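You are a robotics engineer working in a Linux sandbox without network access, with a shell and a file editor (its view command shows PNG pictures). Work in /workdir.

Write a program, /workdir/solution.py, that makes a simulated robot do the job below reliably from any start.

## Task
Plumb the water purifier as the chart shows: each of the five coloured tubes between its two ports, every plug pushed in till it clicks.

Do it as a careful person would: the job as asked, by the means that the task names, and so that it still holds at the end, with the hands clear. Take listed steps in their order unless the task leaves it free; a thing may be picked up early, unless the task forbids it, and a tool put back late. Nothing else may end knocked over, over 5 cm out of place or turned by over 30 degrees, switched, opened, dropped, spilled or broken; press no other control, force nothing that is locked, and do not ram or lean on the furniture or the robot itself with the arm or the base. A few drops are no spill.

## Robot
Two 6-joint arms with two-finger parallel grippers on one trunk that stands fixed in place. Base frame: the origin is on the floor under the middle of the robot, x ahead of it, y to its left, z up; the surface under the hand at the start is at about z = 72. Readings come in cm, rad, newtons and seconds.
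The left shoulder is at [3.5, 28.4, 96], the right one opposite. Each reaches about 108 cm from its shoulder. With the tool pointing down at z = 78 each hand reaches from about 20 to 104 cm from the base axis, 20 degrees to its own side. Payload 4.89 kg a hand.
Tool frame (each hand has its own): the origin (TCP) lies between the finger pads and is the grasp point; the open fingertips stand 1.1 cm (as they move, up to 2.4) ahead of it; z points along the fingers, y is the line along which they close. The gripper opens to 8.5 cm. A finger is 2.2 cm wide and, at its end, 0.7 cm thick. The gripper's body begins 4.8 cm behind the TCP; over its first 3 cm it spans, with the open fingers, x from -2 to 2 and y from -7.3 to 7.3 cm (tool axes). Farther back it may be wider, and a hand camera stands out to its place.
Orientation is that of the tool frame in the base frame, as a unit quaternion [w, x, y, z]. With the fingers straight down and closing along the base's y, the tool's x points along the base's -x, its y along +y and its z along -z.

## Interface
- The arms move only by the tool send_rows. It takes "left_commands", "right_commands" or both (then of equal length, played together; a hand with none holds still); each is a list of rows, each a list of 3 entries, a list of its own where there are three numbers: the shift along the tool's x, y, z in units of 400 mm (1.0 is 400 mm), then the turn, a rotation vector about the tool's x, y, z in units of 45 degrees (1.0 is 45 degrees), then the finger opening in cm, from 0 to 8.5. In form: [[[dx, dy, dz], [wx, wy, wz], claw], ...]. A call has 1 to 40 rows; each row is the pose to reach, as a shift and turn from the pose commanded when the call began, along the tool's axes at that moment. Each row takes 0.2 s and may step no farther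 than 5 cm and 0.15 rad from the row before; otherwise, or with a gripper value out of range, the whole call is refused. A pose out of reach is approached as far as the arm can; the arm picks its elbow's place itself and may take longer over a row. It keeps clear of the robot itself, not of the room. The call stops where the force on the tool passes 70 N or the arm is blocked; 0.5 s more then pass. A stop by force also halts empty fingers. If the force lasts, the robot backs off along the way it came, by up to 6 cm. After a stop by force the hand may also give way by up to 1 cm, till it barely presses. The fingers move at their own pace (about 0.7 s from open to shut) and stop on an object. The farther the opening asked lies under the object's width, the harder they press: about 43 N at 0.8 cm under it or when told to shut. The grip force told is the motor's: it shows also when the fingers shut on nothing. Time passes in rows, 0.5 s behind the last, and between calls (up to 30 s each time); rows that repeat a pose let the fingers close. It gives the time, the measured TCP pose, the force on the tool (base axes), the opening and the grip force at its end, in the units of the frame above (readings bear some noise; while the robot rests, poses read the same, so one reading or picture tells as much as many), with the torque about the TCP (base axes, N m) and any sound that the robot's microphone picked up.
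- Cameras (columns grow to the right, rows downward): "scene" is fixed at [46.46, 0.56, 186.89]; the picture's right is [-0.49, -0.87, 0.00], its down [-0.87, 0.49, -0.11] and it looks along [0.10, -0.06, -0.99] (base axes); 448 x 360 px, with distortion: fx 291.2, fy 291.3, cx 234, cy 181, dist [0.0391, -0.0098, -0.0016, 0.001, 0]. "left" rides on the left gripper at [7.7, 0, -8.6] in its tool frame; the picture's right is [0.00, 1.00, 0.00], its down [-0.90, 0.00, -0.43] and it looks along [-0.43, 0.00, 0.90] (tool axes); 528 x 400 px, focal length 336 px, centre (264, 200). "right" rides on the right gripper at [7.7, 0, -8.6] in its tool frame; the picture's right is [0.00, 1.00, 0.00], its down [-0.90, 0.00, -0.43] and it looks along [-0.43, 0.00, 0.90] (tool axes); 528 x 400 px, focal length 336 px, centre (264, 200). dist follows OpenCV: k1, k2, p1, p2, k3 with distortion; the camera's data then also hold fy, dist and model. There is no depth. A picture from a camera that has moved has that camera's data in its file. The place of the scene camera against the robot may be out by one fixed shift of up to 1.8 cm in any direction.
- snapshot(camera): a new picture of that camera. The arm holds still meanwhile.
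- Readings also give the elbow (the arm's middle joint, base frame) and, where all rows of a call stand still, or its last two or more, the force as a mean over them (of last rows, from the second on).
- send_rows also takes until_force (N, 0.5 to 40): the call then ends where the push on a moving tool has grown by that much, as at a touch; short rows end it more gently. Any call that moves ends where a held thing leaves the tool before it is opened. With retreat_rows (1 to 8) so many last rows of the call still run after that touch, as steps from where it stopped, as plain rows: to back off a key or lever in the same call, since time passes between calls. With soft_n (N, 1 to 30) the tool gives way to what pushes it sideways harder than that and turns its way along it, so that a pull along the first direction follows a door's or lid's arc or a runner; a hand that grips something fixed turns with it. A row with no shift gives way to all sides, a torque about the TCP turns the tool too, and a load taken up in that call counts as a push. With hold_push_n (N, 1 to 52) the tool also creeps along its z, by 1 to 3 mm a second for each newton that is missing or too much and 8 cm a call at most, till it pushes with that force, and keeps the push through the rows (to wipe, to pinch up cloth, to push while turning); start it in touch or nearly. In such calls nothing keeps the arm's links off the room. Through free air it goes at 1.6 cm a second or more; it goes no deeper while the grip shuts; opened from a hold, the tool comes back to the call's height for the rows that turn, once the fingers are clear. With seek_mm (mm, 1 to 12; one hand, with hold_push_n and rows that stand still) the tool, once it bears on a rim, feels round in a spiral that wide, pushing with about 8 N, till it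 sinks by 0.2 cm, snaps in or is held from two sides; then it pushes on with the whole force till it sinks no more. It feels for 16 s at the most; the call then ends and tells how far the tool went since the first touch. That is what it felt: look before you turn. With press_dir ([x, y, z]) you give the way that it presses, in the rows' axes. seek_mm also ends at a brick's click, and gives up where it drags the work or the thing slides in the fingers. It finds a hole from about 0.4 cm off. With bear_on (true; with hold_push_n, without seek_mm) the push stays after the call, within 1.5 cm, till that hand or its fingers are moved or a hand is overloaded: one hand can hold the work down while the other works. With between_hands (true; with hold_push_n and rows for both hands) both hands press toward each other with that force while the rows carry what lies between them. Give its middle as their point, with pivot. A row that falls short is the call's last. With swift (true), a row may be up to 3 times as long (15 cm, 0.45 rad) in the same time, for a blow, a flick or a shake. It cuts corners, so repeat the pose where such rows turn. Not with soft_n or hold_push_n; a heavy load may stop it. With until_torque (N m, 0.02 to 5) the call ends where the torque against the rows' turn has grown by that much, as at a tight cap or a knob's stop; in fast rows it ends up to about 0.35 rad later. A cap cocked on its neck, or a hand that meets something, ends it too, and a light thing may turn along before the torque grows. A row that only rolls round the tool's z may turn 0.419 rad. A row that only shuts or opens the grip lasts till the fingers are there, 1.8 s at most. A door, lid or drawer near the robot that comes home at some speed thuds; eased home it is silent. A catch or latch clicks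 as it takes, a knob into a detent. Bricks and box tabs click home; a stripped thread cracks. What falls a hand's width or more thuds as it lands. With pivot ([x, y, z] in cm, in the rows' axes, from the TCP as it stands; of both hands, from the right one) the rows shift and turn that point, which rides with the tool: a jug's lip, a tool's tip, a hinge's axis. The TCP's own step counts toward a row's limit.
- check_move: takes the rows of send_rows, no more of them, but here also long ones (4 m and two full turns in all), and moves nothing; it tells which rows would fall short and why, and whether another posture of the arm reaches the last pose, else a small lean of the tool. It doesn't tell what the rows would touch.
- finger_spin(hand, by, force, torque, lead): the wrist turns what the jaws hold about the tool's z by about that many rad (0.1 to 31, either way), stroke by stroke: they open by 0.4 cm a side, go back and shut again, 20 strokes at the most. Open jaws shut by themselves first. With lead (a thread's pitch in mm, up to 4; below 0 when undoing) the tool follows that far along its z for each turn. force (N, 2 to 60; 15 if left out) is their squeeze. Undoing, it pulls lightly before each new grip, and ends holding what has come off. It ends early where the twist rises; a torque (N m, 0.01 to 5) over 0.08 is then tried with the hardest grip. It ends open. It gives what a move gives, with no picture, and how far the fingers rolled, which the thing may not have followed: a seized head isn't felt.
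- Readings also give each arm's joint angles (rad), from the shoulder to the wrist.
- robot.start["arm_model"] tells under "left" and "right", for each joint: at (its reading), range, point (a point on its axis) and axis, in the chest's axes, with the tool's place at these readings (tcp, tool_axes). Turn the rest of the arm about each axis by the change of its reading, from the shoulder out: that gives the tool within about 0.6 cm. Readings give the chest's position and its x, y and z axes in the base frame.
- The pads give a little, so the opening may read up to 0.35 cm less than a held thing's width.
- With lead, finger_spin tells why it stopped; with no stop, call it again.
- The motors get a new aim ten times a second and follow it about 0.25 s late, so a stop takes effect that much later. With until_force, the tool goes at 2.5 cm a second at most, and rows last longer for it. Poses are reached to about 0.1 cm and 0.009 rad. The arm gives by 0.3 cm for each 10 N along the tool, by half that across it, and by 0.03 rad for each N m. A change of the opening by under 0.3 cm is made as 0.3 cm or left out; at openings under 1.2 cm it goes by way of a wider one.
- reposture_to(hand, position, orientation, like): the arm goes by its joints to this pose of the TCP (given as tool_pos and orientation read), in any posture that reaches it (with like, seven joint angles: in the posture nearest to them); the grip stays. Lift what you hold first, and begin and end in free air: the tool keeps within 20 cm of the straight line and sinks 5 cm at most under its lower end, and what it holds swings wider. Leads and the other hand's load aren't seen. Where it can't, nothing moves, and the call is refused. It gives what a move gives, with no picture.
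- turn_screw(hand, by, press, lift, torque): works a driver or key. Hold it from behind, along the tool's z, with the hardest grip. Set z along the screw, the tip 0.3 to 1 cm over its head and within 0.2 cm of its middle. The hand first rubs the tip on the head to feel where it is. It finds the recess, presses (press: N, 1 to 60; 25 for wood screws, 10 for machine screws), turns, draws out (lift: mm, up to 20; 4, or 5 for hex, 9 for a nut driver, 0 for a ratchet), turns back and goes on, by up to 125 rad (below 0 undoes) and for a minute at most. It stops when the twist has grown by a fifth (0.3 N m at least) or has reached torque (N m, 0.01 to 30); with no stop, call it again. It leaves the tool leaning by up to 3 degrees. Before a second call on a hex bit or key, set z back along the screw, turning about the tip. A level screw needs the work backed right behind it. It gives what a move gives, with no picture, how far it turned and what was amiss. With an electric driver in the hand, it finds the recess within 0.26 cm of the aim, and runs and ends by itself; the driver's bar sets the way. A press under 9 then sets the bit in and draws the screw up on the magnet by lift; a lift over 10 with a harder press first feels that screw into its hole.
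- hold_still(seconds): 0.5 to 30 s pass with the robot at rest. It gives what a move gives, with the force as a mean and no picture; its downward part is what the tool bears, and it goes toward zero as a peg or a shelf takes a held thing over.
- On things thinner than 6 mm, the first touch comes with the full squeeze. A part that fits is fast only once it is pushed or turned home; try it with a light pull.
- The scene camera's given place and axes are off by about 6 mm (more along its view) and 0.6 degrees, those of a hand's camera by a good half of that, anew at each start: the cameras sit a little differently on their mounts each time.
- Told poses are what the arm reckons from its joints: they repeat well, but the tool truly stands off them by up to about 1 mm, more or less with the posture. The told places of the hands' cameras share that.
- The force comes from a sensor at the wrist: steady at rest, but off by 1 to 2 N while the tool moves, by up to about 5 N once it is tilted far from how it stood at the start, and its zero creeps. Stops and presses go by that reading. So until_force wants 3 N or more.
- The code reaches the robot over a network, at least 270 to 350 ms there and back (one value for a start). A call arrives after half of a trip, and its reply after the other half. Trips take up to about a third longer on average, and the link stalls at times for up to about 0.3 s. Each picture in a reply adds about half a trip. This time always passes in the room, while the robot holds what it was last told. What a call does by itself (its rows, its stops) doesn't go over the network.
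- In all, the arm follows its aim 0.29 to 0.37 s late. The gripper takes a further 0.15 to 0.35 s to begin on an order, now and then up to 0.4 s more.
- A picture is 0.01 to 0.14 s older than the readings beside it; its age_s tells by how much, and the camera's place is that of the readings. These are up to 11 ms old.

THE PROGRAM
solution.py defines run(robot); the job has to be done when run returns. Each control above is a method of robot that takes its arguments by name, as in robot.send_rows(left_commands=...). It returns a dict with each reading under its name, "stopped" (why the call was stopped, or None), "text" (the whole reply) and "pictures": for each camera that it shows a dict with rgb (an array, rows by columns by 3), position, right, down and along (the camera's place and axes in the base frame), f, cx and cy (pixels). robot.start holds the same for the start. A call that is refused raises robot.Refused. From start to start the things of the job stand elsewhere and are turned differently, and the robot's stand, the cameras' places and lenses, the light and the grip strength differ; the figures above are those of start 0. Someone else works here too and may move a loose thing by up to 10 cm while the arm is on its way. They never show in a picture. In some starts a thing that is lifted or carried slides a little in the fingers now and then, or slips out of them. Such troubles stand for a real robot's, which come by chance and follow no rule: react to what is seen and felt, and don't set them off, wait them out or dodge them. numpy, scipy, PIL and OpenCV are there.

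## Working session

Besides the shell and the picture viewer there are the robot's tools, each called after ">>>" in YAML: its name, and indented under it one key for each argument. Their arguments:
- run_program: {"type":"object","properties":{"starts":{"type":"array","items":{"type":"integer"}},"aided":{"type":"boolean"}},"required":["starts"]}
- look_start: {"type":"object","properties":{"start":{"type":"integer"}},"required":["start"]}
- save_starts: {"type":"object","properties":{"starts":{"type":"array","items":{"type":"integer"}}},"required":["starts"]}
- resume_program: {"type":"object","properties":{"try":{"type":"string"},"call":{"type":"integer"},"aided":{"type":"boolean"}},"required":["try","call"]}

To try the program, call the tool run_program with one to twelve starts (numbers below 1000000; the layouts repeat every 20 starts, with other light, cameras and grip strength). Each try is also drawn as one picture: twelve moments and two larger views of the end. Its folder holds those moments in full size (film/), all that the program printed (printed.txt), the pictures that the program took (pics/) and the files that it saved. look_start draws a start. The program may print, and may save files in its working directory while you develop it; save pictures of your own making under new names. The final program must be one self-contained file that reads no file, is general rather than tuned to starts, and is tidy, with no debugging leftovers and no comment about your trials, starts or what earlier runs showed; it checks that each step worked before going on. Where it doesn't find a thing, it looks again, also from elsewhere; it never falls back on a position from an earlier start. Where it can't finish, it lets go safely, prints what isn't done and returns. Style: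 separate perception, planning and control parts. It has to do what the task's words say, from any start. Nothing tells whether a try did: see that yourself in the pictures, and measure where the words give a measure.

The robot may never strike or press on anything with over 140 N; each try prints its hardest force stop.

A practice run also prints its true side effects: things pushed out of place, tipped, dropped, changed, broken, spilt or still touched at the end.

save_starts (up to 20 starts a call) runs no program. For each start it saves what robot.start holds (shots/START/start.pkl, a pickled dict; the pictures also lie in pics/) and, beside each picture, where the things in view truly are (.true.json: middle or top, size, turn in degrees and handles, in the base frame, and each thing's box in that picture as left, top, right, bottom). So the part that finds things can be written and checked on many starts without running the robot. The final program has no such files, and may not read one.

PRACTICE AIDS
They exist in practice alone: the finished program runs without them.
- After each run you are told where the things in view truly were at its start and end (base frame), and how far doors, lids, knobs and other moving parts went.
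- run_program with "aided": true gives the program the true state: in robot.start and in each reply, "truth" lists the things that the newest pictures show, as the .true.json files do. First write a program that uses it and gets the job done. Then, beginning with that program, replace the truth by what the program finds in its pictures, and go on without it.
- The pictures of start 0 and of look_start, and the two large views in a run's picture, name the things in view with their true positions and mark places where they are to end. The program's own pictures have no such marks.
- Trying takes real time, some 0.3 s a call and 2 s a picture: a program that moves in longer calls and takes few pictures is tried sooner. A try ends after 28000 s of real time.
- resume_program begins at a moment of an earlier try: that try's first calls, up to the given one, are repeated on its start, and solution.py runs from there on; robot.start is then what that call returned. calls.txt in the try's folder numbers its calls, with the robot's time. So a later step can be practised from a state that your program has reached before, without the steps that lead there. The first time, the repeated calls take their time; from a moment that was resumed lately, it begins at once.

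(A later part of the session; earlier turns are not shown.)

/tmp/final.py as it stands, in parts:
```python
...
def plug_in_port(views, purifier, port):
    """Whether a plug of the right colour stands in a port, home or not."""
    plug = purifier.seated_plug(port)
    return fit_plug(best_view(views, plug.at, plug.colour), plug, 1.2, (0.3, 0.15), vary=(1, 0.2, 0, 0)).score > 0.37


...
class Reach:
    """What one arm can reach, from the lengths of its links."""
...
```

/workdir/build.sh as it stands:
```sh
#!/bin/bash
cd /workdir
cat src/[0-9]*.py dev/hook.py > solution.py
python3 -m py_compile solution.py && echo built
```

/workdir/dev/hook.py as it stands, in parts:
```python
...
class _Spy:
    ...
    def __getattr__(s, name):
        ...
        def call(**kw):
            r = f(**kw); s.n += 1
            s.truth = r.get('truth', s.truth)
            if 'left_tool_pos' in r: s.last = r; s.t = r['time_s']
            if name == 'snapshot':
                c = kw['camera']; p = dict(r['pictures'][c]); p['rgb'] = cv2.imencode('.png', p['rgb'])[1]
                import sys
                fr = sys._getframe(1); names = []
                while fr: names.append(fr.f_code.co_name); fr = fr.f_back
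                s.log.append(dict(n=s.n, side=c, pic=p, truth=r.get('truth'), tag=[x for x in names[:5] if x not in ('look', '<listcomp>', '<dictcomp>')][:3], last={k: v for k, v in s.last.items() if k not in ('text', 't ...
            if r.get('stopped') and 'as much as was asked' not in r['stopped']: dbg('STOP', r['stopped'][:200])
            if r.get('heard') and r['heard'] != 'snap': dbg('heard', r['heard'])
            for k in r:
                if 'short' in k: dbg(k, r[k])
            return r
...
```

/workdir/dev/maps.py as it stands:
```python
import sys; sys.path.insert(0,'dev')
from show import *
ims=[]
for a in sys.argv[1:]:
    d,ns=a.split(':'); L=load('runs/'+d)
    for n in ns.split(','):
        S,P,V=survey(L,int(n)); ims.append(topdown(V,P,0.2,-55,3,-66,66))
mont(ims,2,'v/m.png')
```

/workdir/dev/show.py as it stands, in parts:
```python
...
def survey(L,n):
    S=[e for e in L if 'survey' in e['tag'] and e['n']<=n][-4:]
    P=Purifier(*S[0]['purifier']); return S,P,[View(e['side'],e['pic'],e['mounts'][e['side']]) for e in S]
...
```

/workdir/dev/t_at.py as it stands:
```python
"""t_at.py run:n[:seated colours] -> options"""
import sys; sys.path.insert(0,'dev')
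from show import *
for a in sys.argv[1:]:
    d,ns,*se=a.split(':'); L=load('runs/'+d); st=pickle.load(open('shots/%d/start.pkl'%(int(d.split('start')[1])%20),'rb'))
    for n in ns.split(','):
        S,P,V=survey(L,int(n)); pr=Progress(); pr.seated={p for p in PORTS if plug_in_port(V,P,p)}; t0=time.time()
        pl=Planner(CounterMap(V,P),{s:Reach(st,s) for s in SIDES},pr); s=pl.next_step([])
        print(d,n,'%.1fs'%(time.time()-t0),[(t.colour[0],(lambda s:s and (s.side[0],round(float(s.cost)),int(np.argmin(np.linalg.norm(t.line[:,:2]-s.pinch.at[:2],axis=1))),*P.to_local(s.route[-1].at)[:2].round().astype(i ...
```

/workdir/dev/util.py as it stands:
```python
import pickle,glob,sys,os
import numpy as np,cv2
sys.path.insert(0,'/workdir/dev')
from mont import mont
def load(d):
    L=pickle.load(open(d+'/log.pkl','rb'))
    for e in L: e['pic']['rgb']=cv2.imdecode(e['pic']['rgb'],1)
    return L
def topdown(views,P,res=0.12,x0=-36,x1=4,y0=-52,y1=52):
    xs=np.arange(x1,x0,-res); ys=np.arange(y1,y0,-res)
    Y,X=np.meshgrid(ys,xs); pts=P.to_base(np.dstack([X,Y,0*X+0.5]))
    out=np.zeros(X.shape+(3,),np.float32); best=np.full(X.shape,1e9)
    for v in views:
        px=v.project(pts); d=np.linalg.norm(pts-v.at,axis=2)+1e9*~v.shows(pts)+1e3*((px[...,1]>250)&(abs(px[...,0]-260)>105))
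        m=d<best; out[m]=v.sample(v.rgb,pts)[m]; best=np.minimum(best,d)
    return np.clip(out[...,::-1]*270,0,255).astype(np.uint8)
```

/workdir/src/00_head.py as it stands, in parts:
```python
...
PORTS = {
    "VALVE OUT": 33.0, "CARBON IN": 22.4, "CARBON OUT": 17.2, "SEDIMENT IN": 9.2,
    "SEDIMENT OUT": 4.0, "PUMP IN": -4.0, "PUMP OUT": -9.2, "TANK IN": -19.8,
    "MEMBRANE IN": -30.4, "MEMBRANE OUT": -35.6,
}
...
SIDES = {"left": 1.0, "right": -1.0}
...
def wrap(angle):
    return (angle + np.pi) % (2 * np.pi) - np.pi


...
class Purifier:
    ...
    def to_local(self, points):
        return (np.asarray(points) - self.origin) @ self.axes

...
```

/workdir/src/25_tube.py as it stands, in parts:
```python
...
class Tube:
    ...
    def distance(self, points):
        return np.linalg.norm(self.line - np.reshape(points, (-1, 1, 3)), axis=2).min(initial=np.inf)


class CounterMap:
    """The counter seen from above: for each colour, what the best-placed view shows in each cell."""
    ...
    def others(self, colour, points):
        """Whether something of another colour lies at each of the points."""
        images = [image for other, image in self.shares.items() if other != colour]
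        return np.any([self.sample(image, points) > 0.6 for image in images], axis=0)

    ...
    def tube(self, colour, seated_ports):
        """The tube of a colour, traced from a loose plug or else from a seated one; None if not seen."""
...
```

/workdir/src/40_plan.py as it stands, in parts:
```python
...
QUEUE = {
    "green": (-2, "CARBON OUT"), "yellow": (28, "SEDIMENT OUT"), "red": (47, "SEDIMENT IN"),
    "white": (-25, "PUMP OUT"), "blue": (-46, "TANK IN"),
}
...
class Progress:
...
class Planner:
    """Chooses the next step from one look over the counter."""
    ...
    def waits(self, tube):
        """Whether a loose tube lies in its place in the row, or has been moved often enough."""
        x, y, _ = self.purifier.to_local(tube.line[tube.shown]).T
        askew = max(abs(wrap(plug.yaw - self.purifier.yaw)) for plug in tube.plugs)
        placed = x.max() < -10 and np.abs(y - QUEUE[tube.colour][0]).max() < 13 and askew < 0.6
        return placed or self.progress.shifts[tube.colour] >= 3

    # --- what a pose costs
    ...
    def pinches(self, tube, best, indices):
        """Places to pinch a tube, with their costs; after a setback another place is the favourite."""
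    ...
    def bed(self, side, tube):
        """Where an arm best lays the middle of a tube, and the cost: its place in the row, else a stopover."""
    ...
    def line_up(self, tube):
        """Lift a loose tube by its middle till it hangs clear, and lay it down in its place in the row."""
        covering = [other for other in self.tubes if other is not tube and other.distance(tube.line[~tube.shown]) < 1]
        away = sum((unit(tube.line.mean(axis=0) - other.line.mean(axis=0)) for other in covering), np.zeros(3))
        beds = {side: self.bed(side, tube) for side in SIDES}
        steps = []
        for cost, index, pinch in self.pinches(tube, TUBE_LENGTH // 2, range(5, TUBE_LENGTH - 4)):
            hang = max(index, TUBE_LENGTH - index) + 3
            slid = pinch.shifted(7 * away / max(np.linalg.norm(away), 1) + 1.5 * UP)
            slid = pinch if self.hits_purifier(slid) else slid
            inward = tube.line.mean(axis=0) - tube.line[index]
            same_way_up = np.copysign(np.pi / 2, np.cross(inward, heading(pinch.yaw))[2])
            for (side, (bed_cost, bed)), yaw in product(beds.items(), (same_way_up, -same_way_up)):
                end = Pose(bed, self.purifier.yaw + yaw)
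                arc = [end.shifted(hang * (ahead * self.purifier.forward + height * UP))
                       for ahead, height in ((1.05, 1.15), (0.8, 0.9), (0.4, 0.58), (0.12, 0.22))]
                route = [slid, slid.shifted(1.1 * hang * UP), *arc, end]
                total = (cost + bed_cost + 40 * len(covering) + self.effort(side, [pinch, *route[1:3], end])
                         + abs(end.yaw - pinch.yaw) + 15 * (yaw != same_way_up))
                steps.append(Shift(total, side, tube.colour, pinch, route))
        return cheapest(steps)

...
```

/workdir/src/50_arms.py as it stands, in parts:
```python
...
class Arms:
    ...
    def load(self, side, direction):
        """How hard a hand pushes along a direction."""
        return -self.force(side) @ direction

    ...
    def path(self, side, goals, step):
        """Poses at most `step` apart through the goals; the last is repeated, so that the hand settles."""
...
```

View /workdir/v/m.png

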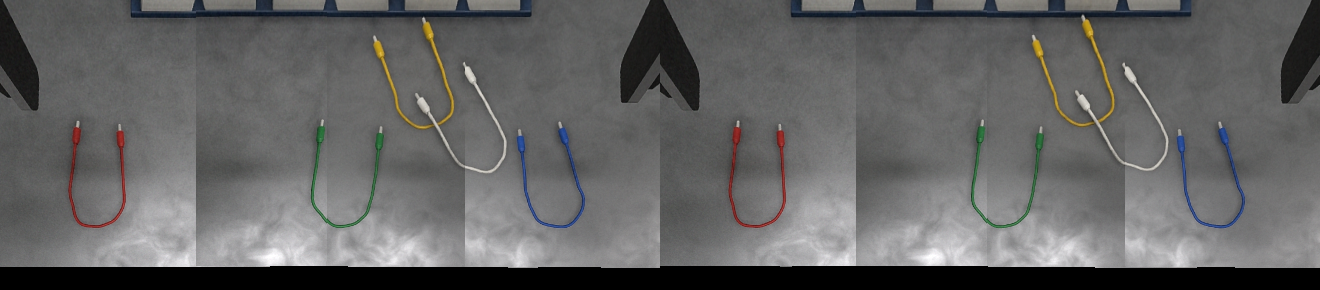

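```bash
cd /workdir && python3 dev/t_at.py 021_start9713:56,71,84 && python3 dev/show.py 021_start9713:71 021_start9713:84 && python3 - <<'E'
import sys; sys.path.insert(0,'dev')
from show import *
L=load('runs/021_start9713'); st=pickle.load(open('shots/13/start.pkl','rb'))
for n in (71,84):
    S,P,V=survey(L,n); pl=Planner(CounterMap(V,P),{s:Reach(st,s) for s in SIDES},Progress())
    for t in pl.tubes:
        if t.colour in('yellow','white'):
            print(n,t.colour,'hidden',np.where(~t.shown)[0],[ (round(c,1),i) for c,i,p in list(pl.pinches(t,19,range(14,25)))[::2]], [round(pl.bed(s,t)[0],1) for s in SIDES])
            print(P.to_local(t.line)[12:27,:2].round(1).tolist())
E
```

```text
021_start9713 56 2.8s [('g', ('l', 2, 19, -42, -2)), ('y', ('r', 23, 16, -42, 0))] -> ('Shift', 'green')
021_start9713 71 2.5s [('y', ('r', 31, 17, -42, 15))] -> ('Shift', 'yellow')
021_start9713 84 2.6s [('y', ('r', 28, 17, -42, 15)), ('w', ('r', -4, 19, -45, -25))] -> ('Shift', 'white')
71 yellow hidden [] [(np.float64(5.0), 14), (np.float64(4.0), 15), (np.float64(3.0), 16), (np.float64(7.3), 17), (np.float64(18.8), 18), (np.float64(62.6), 19), (np.float64(62.7), 20), (np.float64(7.8), 21), (np.float64(3.0), 22), (np.float64(4.0), 23), (np.float64(5.0), 24)] [np.float64(-2.3), np.float64(20.2)]
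[[-20.0, -14.5], [-20.8, -15.1], [-21.5, -15.8], [-22.0, -16.7], [-22.2, -17.7], [-22.2, -18.7], [-22.2, -19.7], [-22.0, -20.7], [-21.6, -21.6], [-21.2, -22.5], [-20.5, -23.2], [-19.8, -23.9], [-18.9, -24.3], [-17.9, -24.4], [-16.9, -24.3]]
71 white hidden [] [(np.float64(8.8), 14), (np.float64(5.0), 15), (np.float64(3.0), 16), (np.float64(2.0), 17), (np.float64(1.0), 18), (np.float64(0.0), 19), (np.float64(1.0), 20), (np.float64(2.0), 21), (np.float64(3.0), 22), (np.float64(4.0), 23), (np.float64(5.0), 24)] [np.float64(22.0), np.float64(2.4)]
[[-24.1, -34.6], [-25.1, -34.8], [-26.1, -34.9], [-27.1, -34.9], [-28.1, -34.6], [-29.0, -34.2], [-29.8, -33.6], [-30.5, -32.9], [-31.1, -32.1], [-31.3, -31.1], [-31.2, -30.1], [-30.9, -29.2], [-30.6, -28.2], [-30.4, -27.3], [-30.0, -26.3]]
84 yellow hidden [] [(np.float64(5.0), 14), (np.float64(4.0), 15), (np.float64(3.0), 16), (np.float64(4.9), 17), (np.float64(17.3), 18), (np.float64(64.1), 19), (np.float64(64.1), 20), (np.float64(10.6), 21), (np.float64(3.0), 22), (np.float64(4.0), 23), (np.float64(5.0), 24)] [np.float64(-2.3), np.float64(20.2)]
[[-19.7, -14.5], [-20.4, -15.2], [-21.0, -16.0], [-21.5, -16.8], [-21.8, -17.8], [-21.9, -18.8], [-21.7, -19.8], [-21.4, -20.7], [-21.0, -21.7], [-20.6, -22.6], [-19.9, -23.3], [-19.1, -23.9], [-18.3, -24.5], [-17.3, -24.6], [-16.3, -24.4]]
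84 white hidden [] [(np.float64(20.4), 14), (np.float64(9.3), 15), (np.float64(3.0), 16), (np.float64(2.0), 17), (np.float64(1.0), 18), (np.float64(0.0), 19), (np.float64(1.0), 20), (np.float64(2.0), 21), (np.float64(3.0), 22), (np.float64(4.0), 23), (np.float64(5.0), 24)] [np.float64(22.0), np.float64(-1.2)]
[[-23.8, -35.1], [-24.8, -35.3], [-25.8, -35.3], [-26.8, -35.2], [-27.7, -34.9], [-28.6, -34.4], [-29.4, -33.8], [-30.1, -33.1], [-30.6, -32.2], [-30.8, -31.2], [-30.6, -30.2], [-30.3, -29.3], [-30.0, -28.3], [-29.8, -27.4], [-29.3, -26.5]]
```

View /workdir/v/m.png

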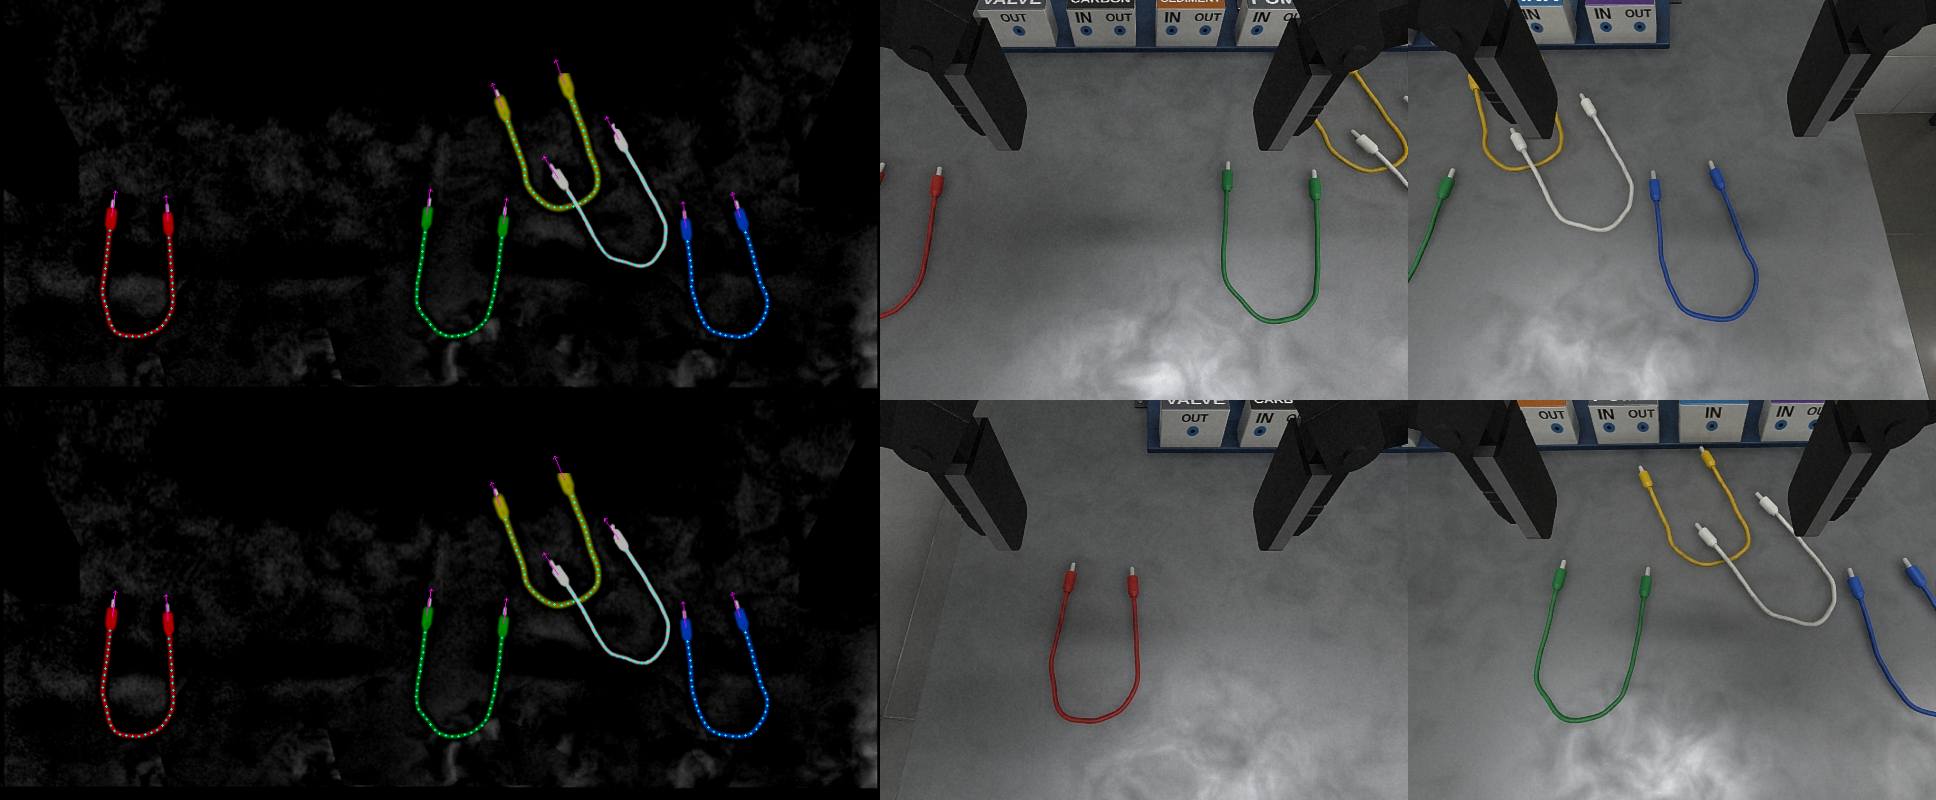

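```bash
cd /workdir && cat > dev/t_cover.py <<'E'
import sys; sys.path.insert(0,'dev')
from show import *
from multiprocessing import Pool
def one(d):
    L=load(d); out=[]; st=pickle.load(open('shots/%d/start.pkl'%(int(d.split('start')[1])%20),'rb'))
    ns=[e['n'] for e in L if 'survey' in e['tag']][3::4]
    for n in ns:
        S,P,V=survey(L,n); pr=Progress(); pr.seated={p for p in PORTS if plug_in_port(V,P,p)}
        if len(pr.seated)%2 or len(pr.seated)>6: continue
        M=CounterMap(V,P); pl=Planner(M,{s:Reach(st,s) for s in SIDES},pr); T=pl.tubes
        def old(t,o): return o.distance(t.line[~t.shown])<1
        def new(t,o):
            pts=np.linspace(t.line[:-1],t.line[1:],3,endpoint=False).reshape(-1,3)
            return o.distance(pts[M.others(t.colour,pts)])<1
        for i,a in enumerate(T):
            for b in T[i+1:]:
                dist=a.distance(b.line)
                if dist<1: out.append('%s n%d %s/%s d%.1f old %d%d new %d%d waits %d%d'%(d[5:],n,a.colour[0],b.colour[0],dist,old(a,b),old(b,a),new(a,b),new(b,a),pl.waits(a),pl.waits(b)))
    return out
if __name__=='__main__':
    cv2.setNumThreads(1)
    with Pool(4) as p: R=sum(p.map(one,sorted(glob.glob('runs/019_*')+glob.glob('runs/021_*')+glob.glob('runs/018_*'))),[])
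    open('v/cover.txt','w').write('\n'.join(R))
    print(len(R)); print(Counter(' '.join(r.split()[4:8]) for r in R)); print(Counter(r.split()[-1] for r in R))
    print('\n'.join(r for r in R if r.split()[-1]!='00'))
E
OMP_NUM_THREADS=1 timeout 560 python3 dev/t_cover.py
```

```text
82
Counter({'old 01 new 01': 32, 'old 11 new 11': 22, 'old 00 new 00': 14, 'old 10 new 10': 8, 'old 00 new 10': 5, 'old 10 new 00': 1})
Counter({'00': 62, '01': 15, '10': 5})
018_start126 n56 r/b d0.2 old 01 new 01 waits 10
018_start126 n72 r/b d0.3 old 01 new 01 waits 10
018_start126 n85 r/b d0.2 old 01 new 01 waits 10
018_start126 n101 g/b d0.7 old 00 new 00 waits 10
018_start126 n101 y/b d0.8 old 10 new 10 waits 10
019_start144 n85 g/y d0.1 old 10 new 10 waits 01
019_start144 n101 g/y d0.6 old 00 new 00 waits 01
019_start144 n117 g/y d0.7 old 00 new 00 waits 01
021_start10814 n60 y/w d0.3 old 11 new 11 waits 01
021_start10814 n76 y/w d0.4 old 11 new 11 waits 01
021_start10814 n92 y/w d0.3 old 11 new 11 waits 01
021_start10814 n108 y/w d0.4 old 11 new 11 waits 01
021_start14117 n24 y/w d1.0 old 00 new 00 waits 01
021_start14117 n40 y/w d0.9 old 00 new 00 waits 01
021_start14117 n56 y/w d0.9 old 00 new 00 waits 01
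021_start14117 n72 y/w d0.9 old 00 new 00 waits 01
021_start9713 n24 y/w d0.6 old 00 new 10 waits 01
021_start9713 n40 y/w d0.5 old 00 new 10 waits 01
021_start9713 n56 y/w d0.5 old 00 new 10 waits 01
021_start9713 n71 y/w d0.5 old 00 new 10 waits 01
```

```bash
cd /workdir && grep "old 10 new 00" v/cover.txt; cp -r src dev/src_020 && python3 - <<'E'
p='src/40_plan.py'; s=open(p).read()
old='''        """Whether a loose tube lies in its place in the row, or has been moved often enough."""
        x, y, _ = self.purifier.to_local(tube.line[tube.shown]).T
        askew = max(abs(wrap(plug.yaw - self.purifier.yaw)) for plug in tube.plugs)
        placed = x.max() < -10 and np.abs(y - QUEUE[tube.colour][0]).max() < 13 and askew < 0.6
        return placed or self.progress.shifts[tube.colour] >= 3
'''
new='''        """Whether a loose tube lies in its place in the row and on no other, or has been moved often enough."""
        x, y, _ = self.purifier.to_local(tube.line[tube.shown]).T
        askew = max(abs(wrap(plug.yaw - self.purifier.yaw)) for plug in tube.plugs)
        placed = x.max() < -10 and np.abs(y - QUEUE[tube.colour][0]).max() < 13 and askew < 0.6
        in_the_way = any(self.covers(tube, other) for other in self.tubes)
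        return (placed and not in_the_way) or self.progress.shifts[tube.colour] >= 3

    def covers(self, upper, lower):
        """Whether one tube lies across another."""
        points = np.linspace(lower.line[:-1], lower.line[1:], 3, endpoint=False).reshape(-1, 3)
        return upper is not lower and upper.distance(points[self.counter.others(lower.colour, points)]) < 1
'''
assert old in s; s=s.replace(old,new)
old="covering = [other for other in self.tubes if other is not tube and other.distance(tube.line[~tube.shown]) < 1]"
assert old in s; s=s.replace(old,"covering = [other for other in self.tubes if self.covers(other, tube)]")
open(p,'w').write(s)
p='dev/hook.py'; s=open(p).read()
s=s.replace("and 'as much as was asked' not in r['stopped']:","and 'as much as was asked' not in r['stopped'] and 'it sank and bears' not in r['stopped']:")
open(p,'w').write(s)
E
./build.sh && python3 dev/t_at.py 021_start9713:24,71 021_start10814:24,60,108 018_start126:24,56 019_start144:85 018_start138:24
```

```text
018_start127 n24 g/r d0.7 old 10 new 00 waits 00
built
021_start9713 24 4.0s [('g', ('l', 9, 19, -45, -6)), ('y', ('r', 66, 16, -42, -45)), ('r', ('l', -5, 19, -42, 47)), ('w', ('r', 0, 19, -45, -29)), ('b', ('r', 38, 17, -42, -46))] -> ('Shift', 'red')
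021_start9713 71 2.9s [('y', ('r', 71, 17, -42, 15)), ('w', ('r', 0, 19, -45, -29))] -> ('Shift', 'white')Traceback (most recent call last):
  File "/workdir/dev/t_at.py", line 7, in <module>
    S,P,V=survey(L,int(n)); pr=Progress(); pr.seated={p for p in PORTS if plug_in_port(V,P,p)}; t0=time.time()
          ~~~~~~^^^^^^^^^^
  File "/workdir/dev/show.py", line 8, in survey
    P=Purifier(*S[0]['purifier']); return S,P,[View(e['side'],e['pic'],e['mounts'][e['side']]) for e in S]
                ~^^^
IndexError: list index out of range
```

```bash
cd /workdir && grep TUBES runs/021_start10814/dbg.txt | head -2 | cut -c1-40; python3 dev/t_at.py 021_start10814:60,108 018_start126:24,56 019_start144:85 018_start138:24
```

```text
[60 70s] TUBES green (-5,30,16°) (-8,40,
[76 108s] TUBES green (-8,40,16°) (-5,30
021_start10814 60 3.8s [('g', ('l', 16, 19, -42, 30)), ('y', ('l', 57, 19, -42, 45)), ('r', ('l', -5, 19, -42, 47)), ('w', ('r', 52, 19, -42, -45)), ('b', ('r', -5, 19, -42, -46))] -> ('Shift', 'red')
021_start10814 108 2.7s [('y', ('l', 40, 19, -42, 28)), ('w', ('r', 71, 19, -45, 15))] -> ('Shift', 'yellow')
018_start126 24 3.4s [('g', ('l', 17, 19, -42, 15)), ('y', ('l', -1, 19, -42, 28)), ('r', ('l', 92, 31, -42, 47)), ('b', ('r', 92, 33, -42, -46))] -> ('Shift', 'yellow')
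018_start126 56 2.9s [('g', ('l', 2, 19, -42, -2)), ('r', ('l', 35, 32, -42, 15)), ('b', ('l', 96, 29, -42, 0))] -> ('Shift', 'green')
019_start144 85 3.2s [('g', ('r', 63, 19, -39, -45)), ('y', ('l', 14, 19, -39, 45)), ('r', ('l', 37, 19, -39, 47)), ('b', ('r', 39, 17, -39, -46))] -> ('Shift', 'yellow')
018_start138 24 3.5s [('g', ('l', 16, 19, -42, 30)), ('y', ('l', -1, 19, -42, 28)), ('r', ('r', 29, 19, -42, -45)), ('w', ('r', 40, 18, -42, -29)), ('b', ('r', 38, 20, -42, -46))] -> ('Shift', 'yellow')
```

>>> run_program:
  starts: [15013,15114,15217,15306,15418,15504,15600,15708]

```text
start 15013: the program ran to its end; ended at 845 s after 336 calls; force stops 0; side effects: none; picture: runs/022_start15013/film.png
truly, at the start (base frame, cm): red tube middle [61.6, 3.4, 72.4]; red plug middle [73.8, 6.0, 72.7], turned -103.0 degrees; red plug middle [71.4, -4.2, 72.8], turned -103.0 degrees; yellow tube middle [74.2, -23.1, 72.4]; yellow plug middle [82.9, -14.3, 72.7], turned -70.0 degrees; yellow plug middle [86.5, -24.0, 72.7], turned -70.0 degrees; green tube middle [73.8, 18.6, 72.4]; green plug middle [85.6, 22.5, 72.7], turned -96.0 degrees; green plug middle [84.4, 12.2, 72.7], turned -96.0 degrees; white tube middle [65.2, -33.5, 72.5]; white plug middle [71.8, -23.0, 72.8], turned -57.0 degrees; white plug middle [77.8, -32.4, 72.7], turned -60.0 degrees; blue tube middle [74.6, -2.4, 72.4]; blue plug middle [83.8, 5.9, 72.7], turned -73.0 degrees; blue plug middle [86.9, -4.0, 72.7], turned -73.0 degrees
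truly, at the end (base frame, cm): red tube middle [78.9, 16.2, 75.0]; red plug middle [88.7, 28.0, 76.5], turned -90.0 degrees; red plug middle [88.7, 4.5, 76.5], turned -91.0 degrees; yellow tube middle [78.1, 8.4, 74.6]; yellow plug middle [88.6, 17.6, 76.5], turned -89.0 degrees; yellow plug middle [88.7, -0.7, 76.5], turned -91.0 degrees; green tube middle [78.5, 1.8, 74.5]; green plug middle [88.7, 12.4, 76.5], turned -89.0 degrees; green plug middle [88.7, -8.7, 76.5], turned -91.0 degrees; white tube middle [78.5, -24.6, 74.6]; white plug middle [88.6, -14.0, 76.5], turned -89.0 degrees; white plug middle [88.8, -35.2, 76.5], turned -90.0 degrees; blue tube middle [78.0, -32.4, 74.6]; blue plug middle [88.7, -24.6, 76.5], turned -90.0 degrees; blue plug middle [88.8, -40.3, 76.5], turned -90.0 degrees
Done: all ten plugs clicked home.
real 975 s, cpu 44 s

start 15114: the program ran to its end; ended at 823 s after 320 calls; force stops 0; side effects: none; picture: runs/022_start15114/film.png
truly, at the start (base frame, cm): red tube middle [74.8, 11.6, 72.4]; red plug middle [84.7, 18.9, 72.7], turned -78.0 degrees; red plug middle [86.8, 8.8, 72.7], turned -78.0 degrees; yellow tube middle [71.6, -18.6, 72.6]; yellow plug middle [81.7, -11.7, 72.7], turned -78.0 degrees; yellow plug middle [82.8, -18.7, 72.8], turned -64.0 degrees; green tube middle [72.4, 32.1, 72.4]; green plug middle [81.8, 40.2, 72.7], turned -74.0 degrees; green plug middle [84.7, 30.2, 72.7], turned -74.0 degrees; white tube middle [68.1, -29.4, 72.7]; white plug middle [79.7, -28.9, 72.8], turned -114.0 degrees; white plug middle [77.4, -37.8, 72.7], turned -110.0 degrees; blue tube middle [69.5, -2.6, 72.4]; blue plug middle [80.4, 3.3, 72.7], turned -87.0 degrees; blue plug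 middle [81.0, -7.1, 72.7], turned -86.0 degrees
truly, at the end (base frame, cm): red tube middle [78.9, 21.2, 75.1]; red plug middle [88.7, 33.0, 76.5], turned -90.0 degrees; red plug middle [88.7, 9.4, 76.5], turned -91.0 degrees; yellow tube middle [78.1, 13.4, 74.5]; yellow plug middle [88.6, 22.6, 76.5], turned -89.0 degrees; yellow plug middle [88.7, 4.2, 76.5], turned -91.0 degrees; green tube middle [78.6, 6.9, 74.4]; green plug middle [88.7, 17.4, 76.5], turned -89.0 degrees; green plug middle [88.7, -3.8, 76.5], turned -91.0 degrees; white tube middle [80.4, -21.9, 75.8]; white plug middle [88.7, -9.0, 76.5], turned 91.0 degrees; white plug middle [88.7, -30.2, 76.5], turned 89.0 degrees; blue tube middle [77.9, -27.4, 74.6]; blue plug middle [88.7, -19.6, 76.5], turned -90.0 degrees; blue plug middle [88.7, -35.4, 76.5], turned -90.0 degrees
Done: all ten plugs clicked home.
real 926 s, cpu 42 s

start 15217: the program ran to its end; ended at 839 s after 323 calls; force stops 0; side effects: none; picture: runs/022_start15217/film.png
truly, at the start (base frame, cm): red tube middle [62.0, 18.4, 72.4]; red plug middle [72.2, 25.1, 72.7], turned -79.0 degrees; red plug middle [73.3, 18.0, 72.7], turned -65.0 degrees; yellow tube middle [64.3, -12.2, 72.9]; yellow plug middle [76.4, -9.8, 72.7], turned -105.0 degrees; yellow plug middle [73.8, -19.9, 72.7], turned -104.0 degrees; green tube middle [61.0, 33.2, 72.4]; green plug middle [71.0, 40.5, 72.7], turned -79.0 degrees; green plug middle [73.0, 30.3, 72.7], turned -79.0 degrees; white tube middle [51.5, -22.6, 72.4]; white plug middle [62.8, -17.7, 72.7], turned -92.0 degrees; white plug middle [62.6, -28.1, 72.7], turned -92.0 degrees; blue tube middle [59.3, 3.6, 72.4]; blue plug middle [70.6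, 3.5, 72.7], turned -113.0 degrees; blue plug middle [69.8, 0.2, 72.7], turned -85.0 degrees
truly, at the end (base frame, cm): red tube middle [68.8, 21.3, 75.0]; red plug middle [78.7, 33.0, 76.5], turned -90.0 degrees; red plug middle [78.6, 9.5, 76.5], turned -91.0 degrees; yellow tube middle [68.2, 13.3, 74.9]; yellow plug middle [78.6, 22.6, 76.5], turned -90.0 degrees; yellow plug middle [78.7, 4.2, 76.5], turned -90.0 degrees; green tube middle [68.6, 6.9, 74.6]; green plug middle [78.7, 17.4, 76.5], turned -90.0 degrees; green plug middle [78.7, -3.8, 76.5], turned -90.0 degrees; white tube middle [68.5, -19.6, 74.6]; white plug middle [78.7, -9.0, 76.5], turned -89.0 degrees; white plug middle [78.8, -30.2, 76.5], turned -90.0 degrees; blue tube middle [67.9, -27.4, 74.7]; blue plug middle [78.7, -19.6, 76.5], turned -90.0 degrees; blue plug middle [78.7, -35.4, 76.5], turned -90.0 degrees
Done: all ten plugs clicked home.
real 923 s, cpu 39 s

start 15306: the program ran to its end; ended at 780 s after 310 calls; force stops 0; side effects: none; picture: runs/022_start15306/film.png
truly, at the start (base frame, cm): red tube middle [63.6, -3.6, 72.9]; red plug middle [69.8, 6.9, 72.8], turned -56.0 degrees; red plug middle [76.4, -2.1, 72.8], turned -61.0 degrees; yellow tube middle [54.4, -13.5, 72.8]; yellow plug middle [65.8, -10.7, 72.9], turned -102.0 degrees; yellow plug middle [65.1, -19.1, 72.7], turned -94.0 degrees; green tube middle [69.0, 36.2, 72.4]; green plug middle [81.4, 36.5, 72.7], turned -114.0 degrees; green plug middle [77.2, 26.9, 72.7], turned -114.0 degrees; white tube middle [57.3, -27.1, 72.4]; white plug middle [69.3, -24.2, 72.7], turned -101.0 degrees; white plug middle [67.3, -34.4, 72.7], turned -101.0 degrees; blue tube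 middle [63.8, -3.7, 72.4]; blue plug middle [75.6, 1.8, 72.7], turned -88.0 degrees; blue plug middle [74.3, -10.0, 72.7], turned -93.0 degrees
truly, at the end (base frame, cm): red tube middle [68.8, 16.3, 75.0]; red plug middle [78.7, 28.0, 76.5], turned -90.0 degrees; red plug middle [78.6, 4.4, 76.5], turned -91.0 degrees; yellow tube middle [68.1, 8.4, 74.6]; yellow plug middle [78.6, 17.6, 76.5], turned -90.0 degrees; yellow plug middle [78.6, -0.8, 76.5], turned -91.0 degrees; green tube middle [68.6, 1.8, 74.5]; green plug middle [78.7, 12.4, 76.5], turned -89.0 degrees; green plug middle [78.7, -8.8, 76.5], turned -90.0 degrees; white tube middle [68.5, -24.6, 74.6]; white plug middle [78.7, -14.0, 76.5], turned -89.0 degrees; white plug middle [78.7, -35.2, 76.5], turned -90.0 degrees; blue tube middle [67.9, -32.5, 74.8]; blue plug middle [78.7, -24.6, 76.5], turned -90.0 degrees; blue plug middle [78.7, -40.4, 76.5], turned -90.0 degrees
Done: all ten plugs clicked home.
real 892 s, cpu 42 s

start 15418: the program ran to its end; ended at 1011 s after 417 calls; force stops 0; side effects: none; picture: runs/022_start15418/film.png
truly, at the start (base frame, cm): red tube middle [59.8, -2.0, 72.5]; red plug middle [65.5, 8.9, 72.8], turned -53.0 degrees; red plug middle [72.1, 0.5, 72.7], turned -54.0 degrees; yellow tube middle [59.8, -14.6, 72.6]; yellow plug middle [72.2, -9.9, 72.7], turned -91.0 degrees; yellow plug middle [69.8, -22.0, 72.8], turned -100.0 degrees; green tube middle [63.6, 41.8, 72.4]; green plug middle [76.0, 41.5, 72.7], turned -116.0 degrees; green plug middle [71.4, 32.2, 72.7], turned -116.0 degrees; white tube middle [67.2, -23.1, 72.4]; white plug middle [79.2, -20.3, 72.7], turned -102.0 degrees; white plug middle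 [77.2, -30.5, 72.7], turned -101.0 degrees; blue tube middle [67.9, 8.2, 72.4]; blue plug middle [79.1, 13.6, 72.7], turned -89.0 degrees; blue plug middle [79.2, 3.2, 72.7], turned -89.0 degrees
truly, at the end (base frame, cm): red tube middle [73.8, 21.2, 75.0]; red plug middle [83.7, 33.0, 76.5], turned -90.0 degrees; red plug middle [83.7, 9.4, 76.5], turned -91.0 degrees; yellow tube middle [73.2, 13.4, 74.6]; yellow plug middle [83.7, 22.6, 76.5], turned -90.0 degrees; yellow plug middle [83.7, 4.2, 76.5], turned -90.0 degrees; green tube middle [73.5, 6.8, 74.5]; green plug middle [83.7, 17.4, 76.5], turned -89.0 degrees; green plug middle [83.7, -3.8, 76.5], turned -91.0 degrees; white tube middle [73.5, -19.6, 74.7]; white plug middle [83.6, -9.0, 76.5], turned -89.0 degrees; white plug middle [83.7, -30.2, 76.5], turned -90.0 degrees; blue tube middle [73.0, -27.4, 74.7]; blue plug middle [83.7, -19.6, 76.5], turned -90.0 degrees; blue plug middle [83.7, -35.4, 76.5], turned -90.0 degrees
Done: all ten plugs clicked home.
real 1143 s, cpu 62 s

start 15504: the program ran to its end; ended at 905 s after 353 calls; force stops 0; side effects: none; picture: runs/022_start15504/film.png
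truly, at the start (base frame, cm): red tube middle [50.6, 9.7, 72.5]; red plug middle [61.8, 13.3, 72.7], turned -95.0 degrees; red plug middle [61.6, 8.0, 72.8], turned -73.0 degrees; yellow tube middle [59.3, -18.4, 72.4]; yellow plug middle [70.8, -13.6, 72.7], turned -91.0 degrees; yellow plug middle [70.3, -23.9, 72.7], turned -92.0 degrees; green tube middle [57.1, 32.7, 72.4]; green plug middle [69.4, 33.8, 72.7], turned -110.0 degrees; green plug middle [65.9, 24.0, 72.7], turned -110.0 degrees; white tube middle [51.5, -38.5, 72.4]; white plug middle [62.2, -32.1, 72.7], turned -84.0 degrees; white plug middle [63.3, -42.5, 72.7], turned -84.0 degrees; blue tube middle [54.2, 0.0, 72.7]; blue plug middle [65.4, -3.3, 72.7], turned -133.0 degrees; blue plug middle [61.1, -9.8, 72.7], turned -122.0 degrees
truly, at the end (base frame, cm): red tube middle [63.8, 16.2, 75.0]; red plug middle [73.7, 28.0, 76.5], turned -90.0 degrees; red plug middle [73.7, 4.4, 76.5], turned -91.0 degrees; yellow tube middle [63.1, 8.4, 74.6]; yellow plug middle [73.6, 17.6, 76.5], turned -89.0 degrees; yellow plug middle [73.7, -0.8, 76.5], turned -91.0 degrees; green tube middle [63.5, 1.8, 74.5]; green plug middle [73.7, 12.4, 76.5], turned -89.0 degrees; green plug middle [73.7, -8.8, 76.5], turned -91.0 degrees; white tube middle [63.5, -24.6, 74.8]; white plug middle [73.7, -14.0, 76.5], turned -89.0 degrees; white plug middle [73.7, -35.2, 76.5], turned -90.0 degrees; blue tube middle [62.9, -32.6, 75.2]; blue plug middle [73.7, -40.4, 76.5], turned 90.0 degrees; blue plug middle [73.7, -24.6, 76.5], turned 90.0 degrees
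Done: all ten plugs clicked home.
real 1024 s, cpu 50 s

start 15600: the program ran to its end; ended at 933 s after 361 calls; force stops 0; side effects: none; picture: runs/022_start15600/film.png
truly, at the start (base frame, cm): red tube middle [56.4, 10.2, 72.6]; red plug middle [65.4, 18.6, 72.7], turned -69.0 degrees; red plug middle [67.5, 11.6, 72.8], turned -55.0 degrees; yellow tube middle [50.1, -22.0, 72.4]; yellow plug middle [59.6, -14.0, 72.7], turned -74.0 degrees; yellow plug middle [62.4, -24.0, 72.7], turned -74.0 degrees; green tube middle [53.4, 31.7, 72.4]; green plug middle [65.3, 34.9, 72.7], turned -100.0 degrees; green plug middle [63.5, 24.7, 72.7], turned -100.0 degrees; white tube middle [59.3, -31.1, 72.4]; white plug middle [70.7, -25.4, 72.7], turned -92.0 degrees; white plug middle [70.4, -35.8, 72.7], turned -92.0 degrees; blue tube middle [58.4, 0.6, 72.6]; blue plug middle [70.0, 2.9, 72.7], turned -105.0 degrees; blue plug middle [68.9, -6.0, 72.7], turned -100.0 degrees
truly, at the end (base frame, cm): red tube middle [63.8, 16.2, 74.9]; red plug middle [73.7, 28.0, 76.5], turned -90.0 degrees; red plug middle [73.6, 4.4, 76.5], turned -91.0 degrees; yellow tube middle [63.2, 8.4, 74.5]; yellow plug middle [73.7, 17.6, 76.5], turned -89.0 degrees; yellow plug middle [73.7, -0.8, 76.5], turned -91.0 degrees; green tube middle [63.5, 1.9, 74.4]; green plug middle [73.7, 12.4, 76.5], turned -89.0 degrees; green plug middle [73.6, -8.8, 76.5], turned -91.0 degrees; white tube middle [63.5, -25.2, 74.7]; white plug middle [73.6, -14.0, 76.5], turned -89.0 degrees; white plug middle [73.7, -35.2, 76.5], turned -91.0 degrees; blue tube middle [62.9, -32.4, 74.7]; blue plug middle [73.7, -24.6, 76.5], turned -90.0 degrees; blue plug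 middle [73.6, -40.4, 76.5], turned -90.0 degrees
Done: all ten plugs clicked home.
real 1068 s, cpu 55 s

start 15708: the program ran to its end; ended at 839 s after 322 calls; force stops 0; side effects: none; picture: runs/022_start15708/film.png
truly, at the start (base frame, cm): red tube middle [74.4, 26.7, 72.4]; red plug middle [86.6, 28.7, 72.7], turned -105.0 degrees; red plug middle [83.8, 18.7, 72.7], turned -105.0 degrees; yellow tube middle [70.4, -8.9, 72.4]; yellow plug middle [82.9, -6.8, 72.7], turned -106.0 degrees; yellow plug middle [79.4, -17.3, 72.7], turned -106.0 degrees; green tube middle [70.0, 31.6, 72.6]; green plug middle [81.3, 35.1, 72.7], turned -100.0 degrees; green plug middle [81.1, 26.4, 72.8], turned -92.0 degrees; white tube middle [66.0, -19.5, 72.6]; white plug middle [72.6, -7.5, 72.8], turned -51.0 degrees; white plug middle [79.3, -22.1, 72.7], turned -77.0 degrees; blue tube middle [72.5, 10.4, 72.4]; blue plug middle [84.9, 10.9, 72.7], turned -113.0 degrees; blue plug middle [80.9, 1.3, 72.7], turned -113.0 degrees
truly, at the end (base frame, cm): red tube middle [78.9, 26.2, 75.0]; red plug middle [88.7, 38.0, 76.5], turned -90.0 degrees; red plug middle [88.7, 14.4, 76.5], turned -91.0 degrees; yellow tube middle [78.1, 18.4, 74.6]; yellow plug middle [88.6, 27.6, 76.5], turned -89.0 degrees; yellow plug middle [88.7, 9.2, 76.5], turned -91.0 degrees; green tube middle [78.5, 11.8, 74.5]; green plug middle [88.6, 22.4, 76.5], turned -89.0 degrees; green plug middle [88.6, 1.2, 76.5], turned -91.0 degrees; white tube middle [78.5, -14.5, 74.6]; white plug middle [88.7, -4.0, 76.5], turned -89.0 degrees; white plug middle [88.6, -25.2, 76.5], turned -91.0 degrees; blue tube middle [77.9, -22.5, 74.6]; blue plug middle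 [88.6, -14.6, 76.5], turned -90.0 degrees; blue plug middle [88.7, -30.4, 76.5], turned -90.0 degrees
Done: all ten plugs clicked home.
real 926 s, cpu 46 s
```

```bash
cd /workdir && for d in runs/022_*; do echo "== ${d#runs/} $(grep -m1 -o 'grip [0-9]*' $d/dbg.txt) $(grep -E 'SHIFT|FIT|PRESS' $d/dbg.txt | awk '{printf "%s%s ", substr($3,1,1), substr($4,1,1)}')"; grep -E "push False|SETBACK|CLOSE|PRESS|heard|STOP|NOT HELD|FAILED|NO STEP" $d/dbg.txt | cut -c1-190; done
```

```text
== 022_start15013 grip 31 Sr Sb Sw Sg Sy Sy Fg Fg Fy Fy Fr Fr Fw Fw Fb Fb 
== 022_start15114 grip 35 Sr Sb Sg Sy Sw Fg Fg Fy Fy Fr Fr Fw Fw Fb Fb 
[78 177s] heard thud
== 022_start15217 grip 42 Sr Sb Sg Sy Fg Fg Fy Py Fy Fr Fr Fw Fw Fb Fb 
[148 374s]   push False 0.00:-0 -0.02:10 -0.01:17 -0.00:23 0.16:27 0.26:34 | travel 0.96 width 1.48
[150 378s]   SETBACK
[159 392s]   CLOSE LOOK ['SEDIMENT OUT']
[159 392s] PRESS yellow SEDIMENT OUT left cost 1.3
== 022_start15306 grip 41 Sy Sr Sr Sb Sg Fg Fg Fy Fy Fr Fr Fw Fw Fb Fb 
== 022_start15418 grip 30 Sy Sw Sg Sr Sg Sg Sb Sb Sb Sr Sr Fg Fg Fy Fy Fr Fr Fw Fw Fb Fb 
== 022_start15504 grip 39 Sw Sg Sy Sy Sr Sb Sg Fg Fg Fy Fy Fr Fr Fw Fw Fb Fb 
== 022_start15600 grip 41 Sw Sg Sy Sw Sg Sy Sb Sr Fg Fg Fy Fy Fr Fr Fw Fw Fb Fb 
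== 022_start15708 grip 31 Sb Sw Sw Sg Sr Sy Fg Fg Fy Fy Fr Fr Fw Fw Fb Fb 
```

```bash
cd /workdir && grep -E "SHIFT|FIT|PRESS|push" runs/022_start15418/dbg.txt | cut -c1-170
```

```text
[24 28s] SHIFT yellow left cost -1.2 [-31. -14.] -104° -> [-42.  28.] -90°
[40 70s] SHIFT white right cost -4.6 [-25. -22.] -99° -> [-42. -25.] -90°
[55 107s] SHIFT green left cost 15.7 [-28.  45.] -109° -> [-42.  45.] -90°
[70 144s] SHIFT red right cost 29.0 [-31.  -6.] 129° -> [-42. -45.] 90°
[86 185s] SHIFT green left cost 5.3 [-42.  45.] -95° -> [-42.  -6.] -90°
[102 226s] SHIFT green right cost 4.7 [-42.  -6.] -94° -> [-45.  -6.] -90°
[117 264s] SHIFT blue left cost 25.0 [-24.   7.] -93° -> [-42.  15.] -90°
[132 300s] SHIFT blue right cost 42.8 [-42.  15.] 86° -> [-30. -50.] 90°
[148 342s] SHIFT blue right cost 35.7 [-30. -50.] -92° -> [-36. -50.] -90°
[163 379s] SHIFT red right cost 126.2 [-43. -45.] -93° -> [-42.  15.] -90°
[179 420s] SHIFT red left cost -6.2 [-42.  15.] -88° -> [-42.  47.] -90°
[195 459s] FIT green CARBON OUT left cost 1.9
[209 498s]   push True 0.00:1 0.02:9 0.25:15 0.41:15 | travel 0.77 width 1.48
[217 510s] FIT green PUMP IN right cost 1.5
[230 562s]   push True 0.00:10 0.01:16 0.33:14 | travel 0.73 width 1.48
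[238 573s] FIT yellow SEDIMENT OUT left cost 1.3
[252 617s]   push True 0.00:1 0.01:11 0.24:11 0.41:14 | travel 0.77 width 1.48
[260 628s] FIT yellow CARBON IN left cost -0.5
[275 668s]   push True 0.00:1 0.01:12 0.09:15 0.32:14 0.54:19 | travel 0.99 width 1.48
[283 679s] FIT red SEDIMENT IN left cost 0.8
[296 726s]   push True 0.00:1 0.11:10 0.33:9 | travel 0.61 width 1.48
[304 737s] FIT red VALVE OUT left cost -1.3
[318 778s]   push True 0.00:1 0.02:12 0.21:13 0.44:14 | travel 0.88 width 1.48
[326 789s] FIT white PUMP OUT right cost 0.8
[340 830s]   push True 0.00:0 0.02:10 0.10:16 0.43:13 | travel 0.86 width 1.48
[348 842s] FIT white MEMBRANE IN right cost -1.2
[363 884s]   push True 0.00:0 0.02:9 0.09:16 0.19:22 0.58:18 | travel 0.80 width 1.48
[371 896s] FIT blue TANK IN right cost -0.3
[386 946s]   push True 0.00:0 0.01:10 0.09:16 0.35:16 0.53:19 | travel 0.85 width 1.48
[394 958s] FIT blue MEMBRANE OUT right cost -1.9
[409 998s]   push True 0.00:1 0.02:10 0.07:16 0.17:21 0.57:18 | travel 0.86 width 1.48
```

```bash
cd /workdir && grep -E "TUBES|SHIFT|heard" runs/022_start15114/dbg.txt | head -12 | cut -c1-300; N=$(grep TUBES runs/022_start15114/dbg.txt | sed -n '4,6p' | sed 's/^\[\([0-9]*\).*/\1/' | tr '\n' ',' | sed 's/,$//'); M=$(grep TUBES runs/021_start10814/dbg.txt | sed -n '4,6p' | sed 's/^\[\([0-9]*\).*/\1/' | tr '\n' ',' | sed 's/,$//'); echo $N $M; python3 dev/maps.py 022_start15114:$N 021_start10814:$M; grep -E "SHIFT" runs/021_start10814/dbg.txt
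```

```text
[24 29s] TUBES green (-5,30,17°) (-8,40,15°) | yellow hid1 (-7,-19,28°) (-8,-12,12°) | red (-3,9,12°) (-5,19,12°) | white hid2 (-10,-29,-25°) (-12,-38,-20°) | blue (-9,-7,3°) (-9,3,4°)
[24 29s] SHIFT red left cost -5.4 [-22.  10.] -72° -> [-42.  47.] -90°
[40 70s] TUBES green (-5,30,18°) (-8,40,20°) | yellow hid1 (-7,-19,28°) (-8,-12,11°) | red (-25,38,-10°) (-24,52,-3°) | white hid3 (-10,-29,-24°) (-12,-38,-20°) | blue (-9,-7,4°) (-9,3,3°)
[40 70s] SHIFT blue right cost -5.0 [-27.  -4.] -90° -> [-42. -46.] -90°
[56 112s] TUBES green (-5,30,19°) (-8,40,20°) | yellow hid1 (-7,-19,28°) (-8,-12,12°) | red (-24,52,-2°) (-25,38,-10°) | white hid2 (-10,-29,-25°) (-12,-38,-20°) | blue (-24,-53,-9°) (-25,-37,11°)
[56 112s] SHIFT green left cost 0.7 [-24.  29.] -71° -> [-42.  -2.] -90°
[72 152s] TUBES green (-25,-11,-10°) (-23,3,-2°) | yellow hid1 (-7,-19,28°) (-8,-12,12°) | red (-24,52,-3°) (-25,38,-10°) | white hid2 (-10,-29,-24°) (-12,-38,-20°) | blue (-25,-37,11°) (-24,-53,-9°)
[72 152s] SHIFT yellow left cost 40.3 [-25. -21.] 104° -> [-42.  28.] 90°
[78 177s] heard thud
[88 194s] TUBES green (-25,-10,-9°) (-24,3,-3°) | yellow (-25,35,3°) (-25,21,-6°) | red (-25,38,-10°) (-24,52,-4°) | white (-25,-3,157°) (-21,6,162°) | blue (-25,-37,10°) (-24,-53,-9°)
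[88 194s] SHIFT white right cost 3.1 [-7. -6.] 41° -> [-42. -25.] -90°
[104 234s] TUBES green (-25,-10,-7°) (-24,3,-2°) | yellow (-25,35,4°) (-25,21,-6°) | red (-25,38,-11°) (-24,52,-3°) | white (-28,-13,33°) (-23,-22,30°) | blue (-25,-37,10°) (-24,-53,-8°)
72,88,104 108,124,139
[60 70s] SHIFT red left cost -5.4 [-22.  10.] -72° -> [-42.  47.] -90°
[76 108s] SHIFT blue right cost -4.9 [-27.  -4.] -90° -> [-42. -46.] -90°
[92 147s] SHIFT green left cost 0.7 [-24.  30.] -71° -> [-42.  -2.] -90°
[108 185s] SHIFT yellow left cost 40.2 [-25. -21.] -76° -> [-42.  28.] -90°
[124 226s] SHIFT white right cost -4.1 [-32. -31.] -43° -> [-42. -25.] -90°
[139 259s] SHIFT white right cost -4.7 [-42. -24.] -96° -> [-42. -25.] -90°
```

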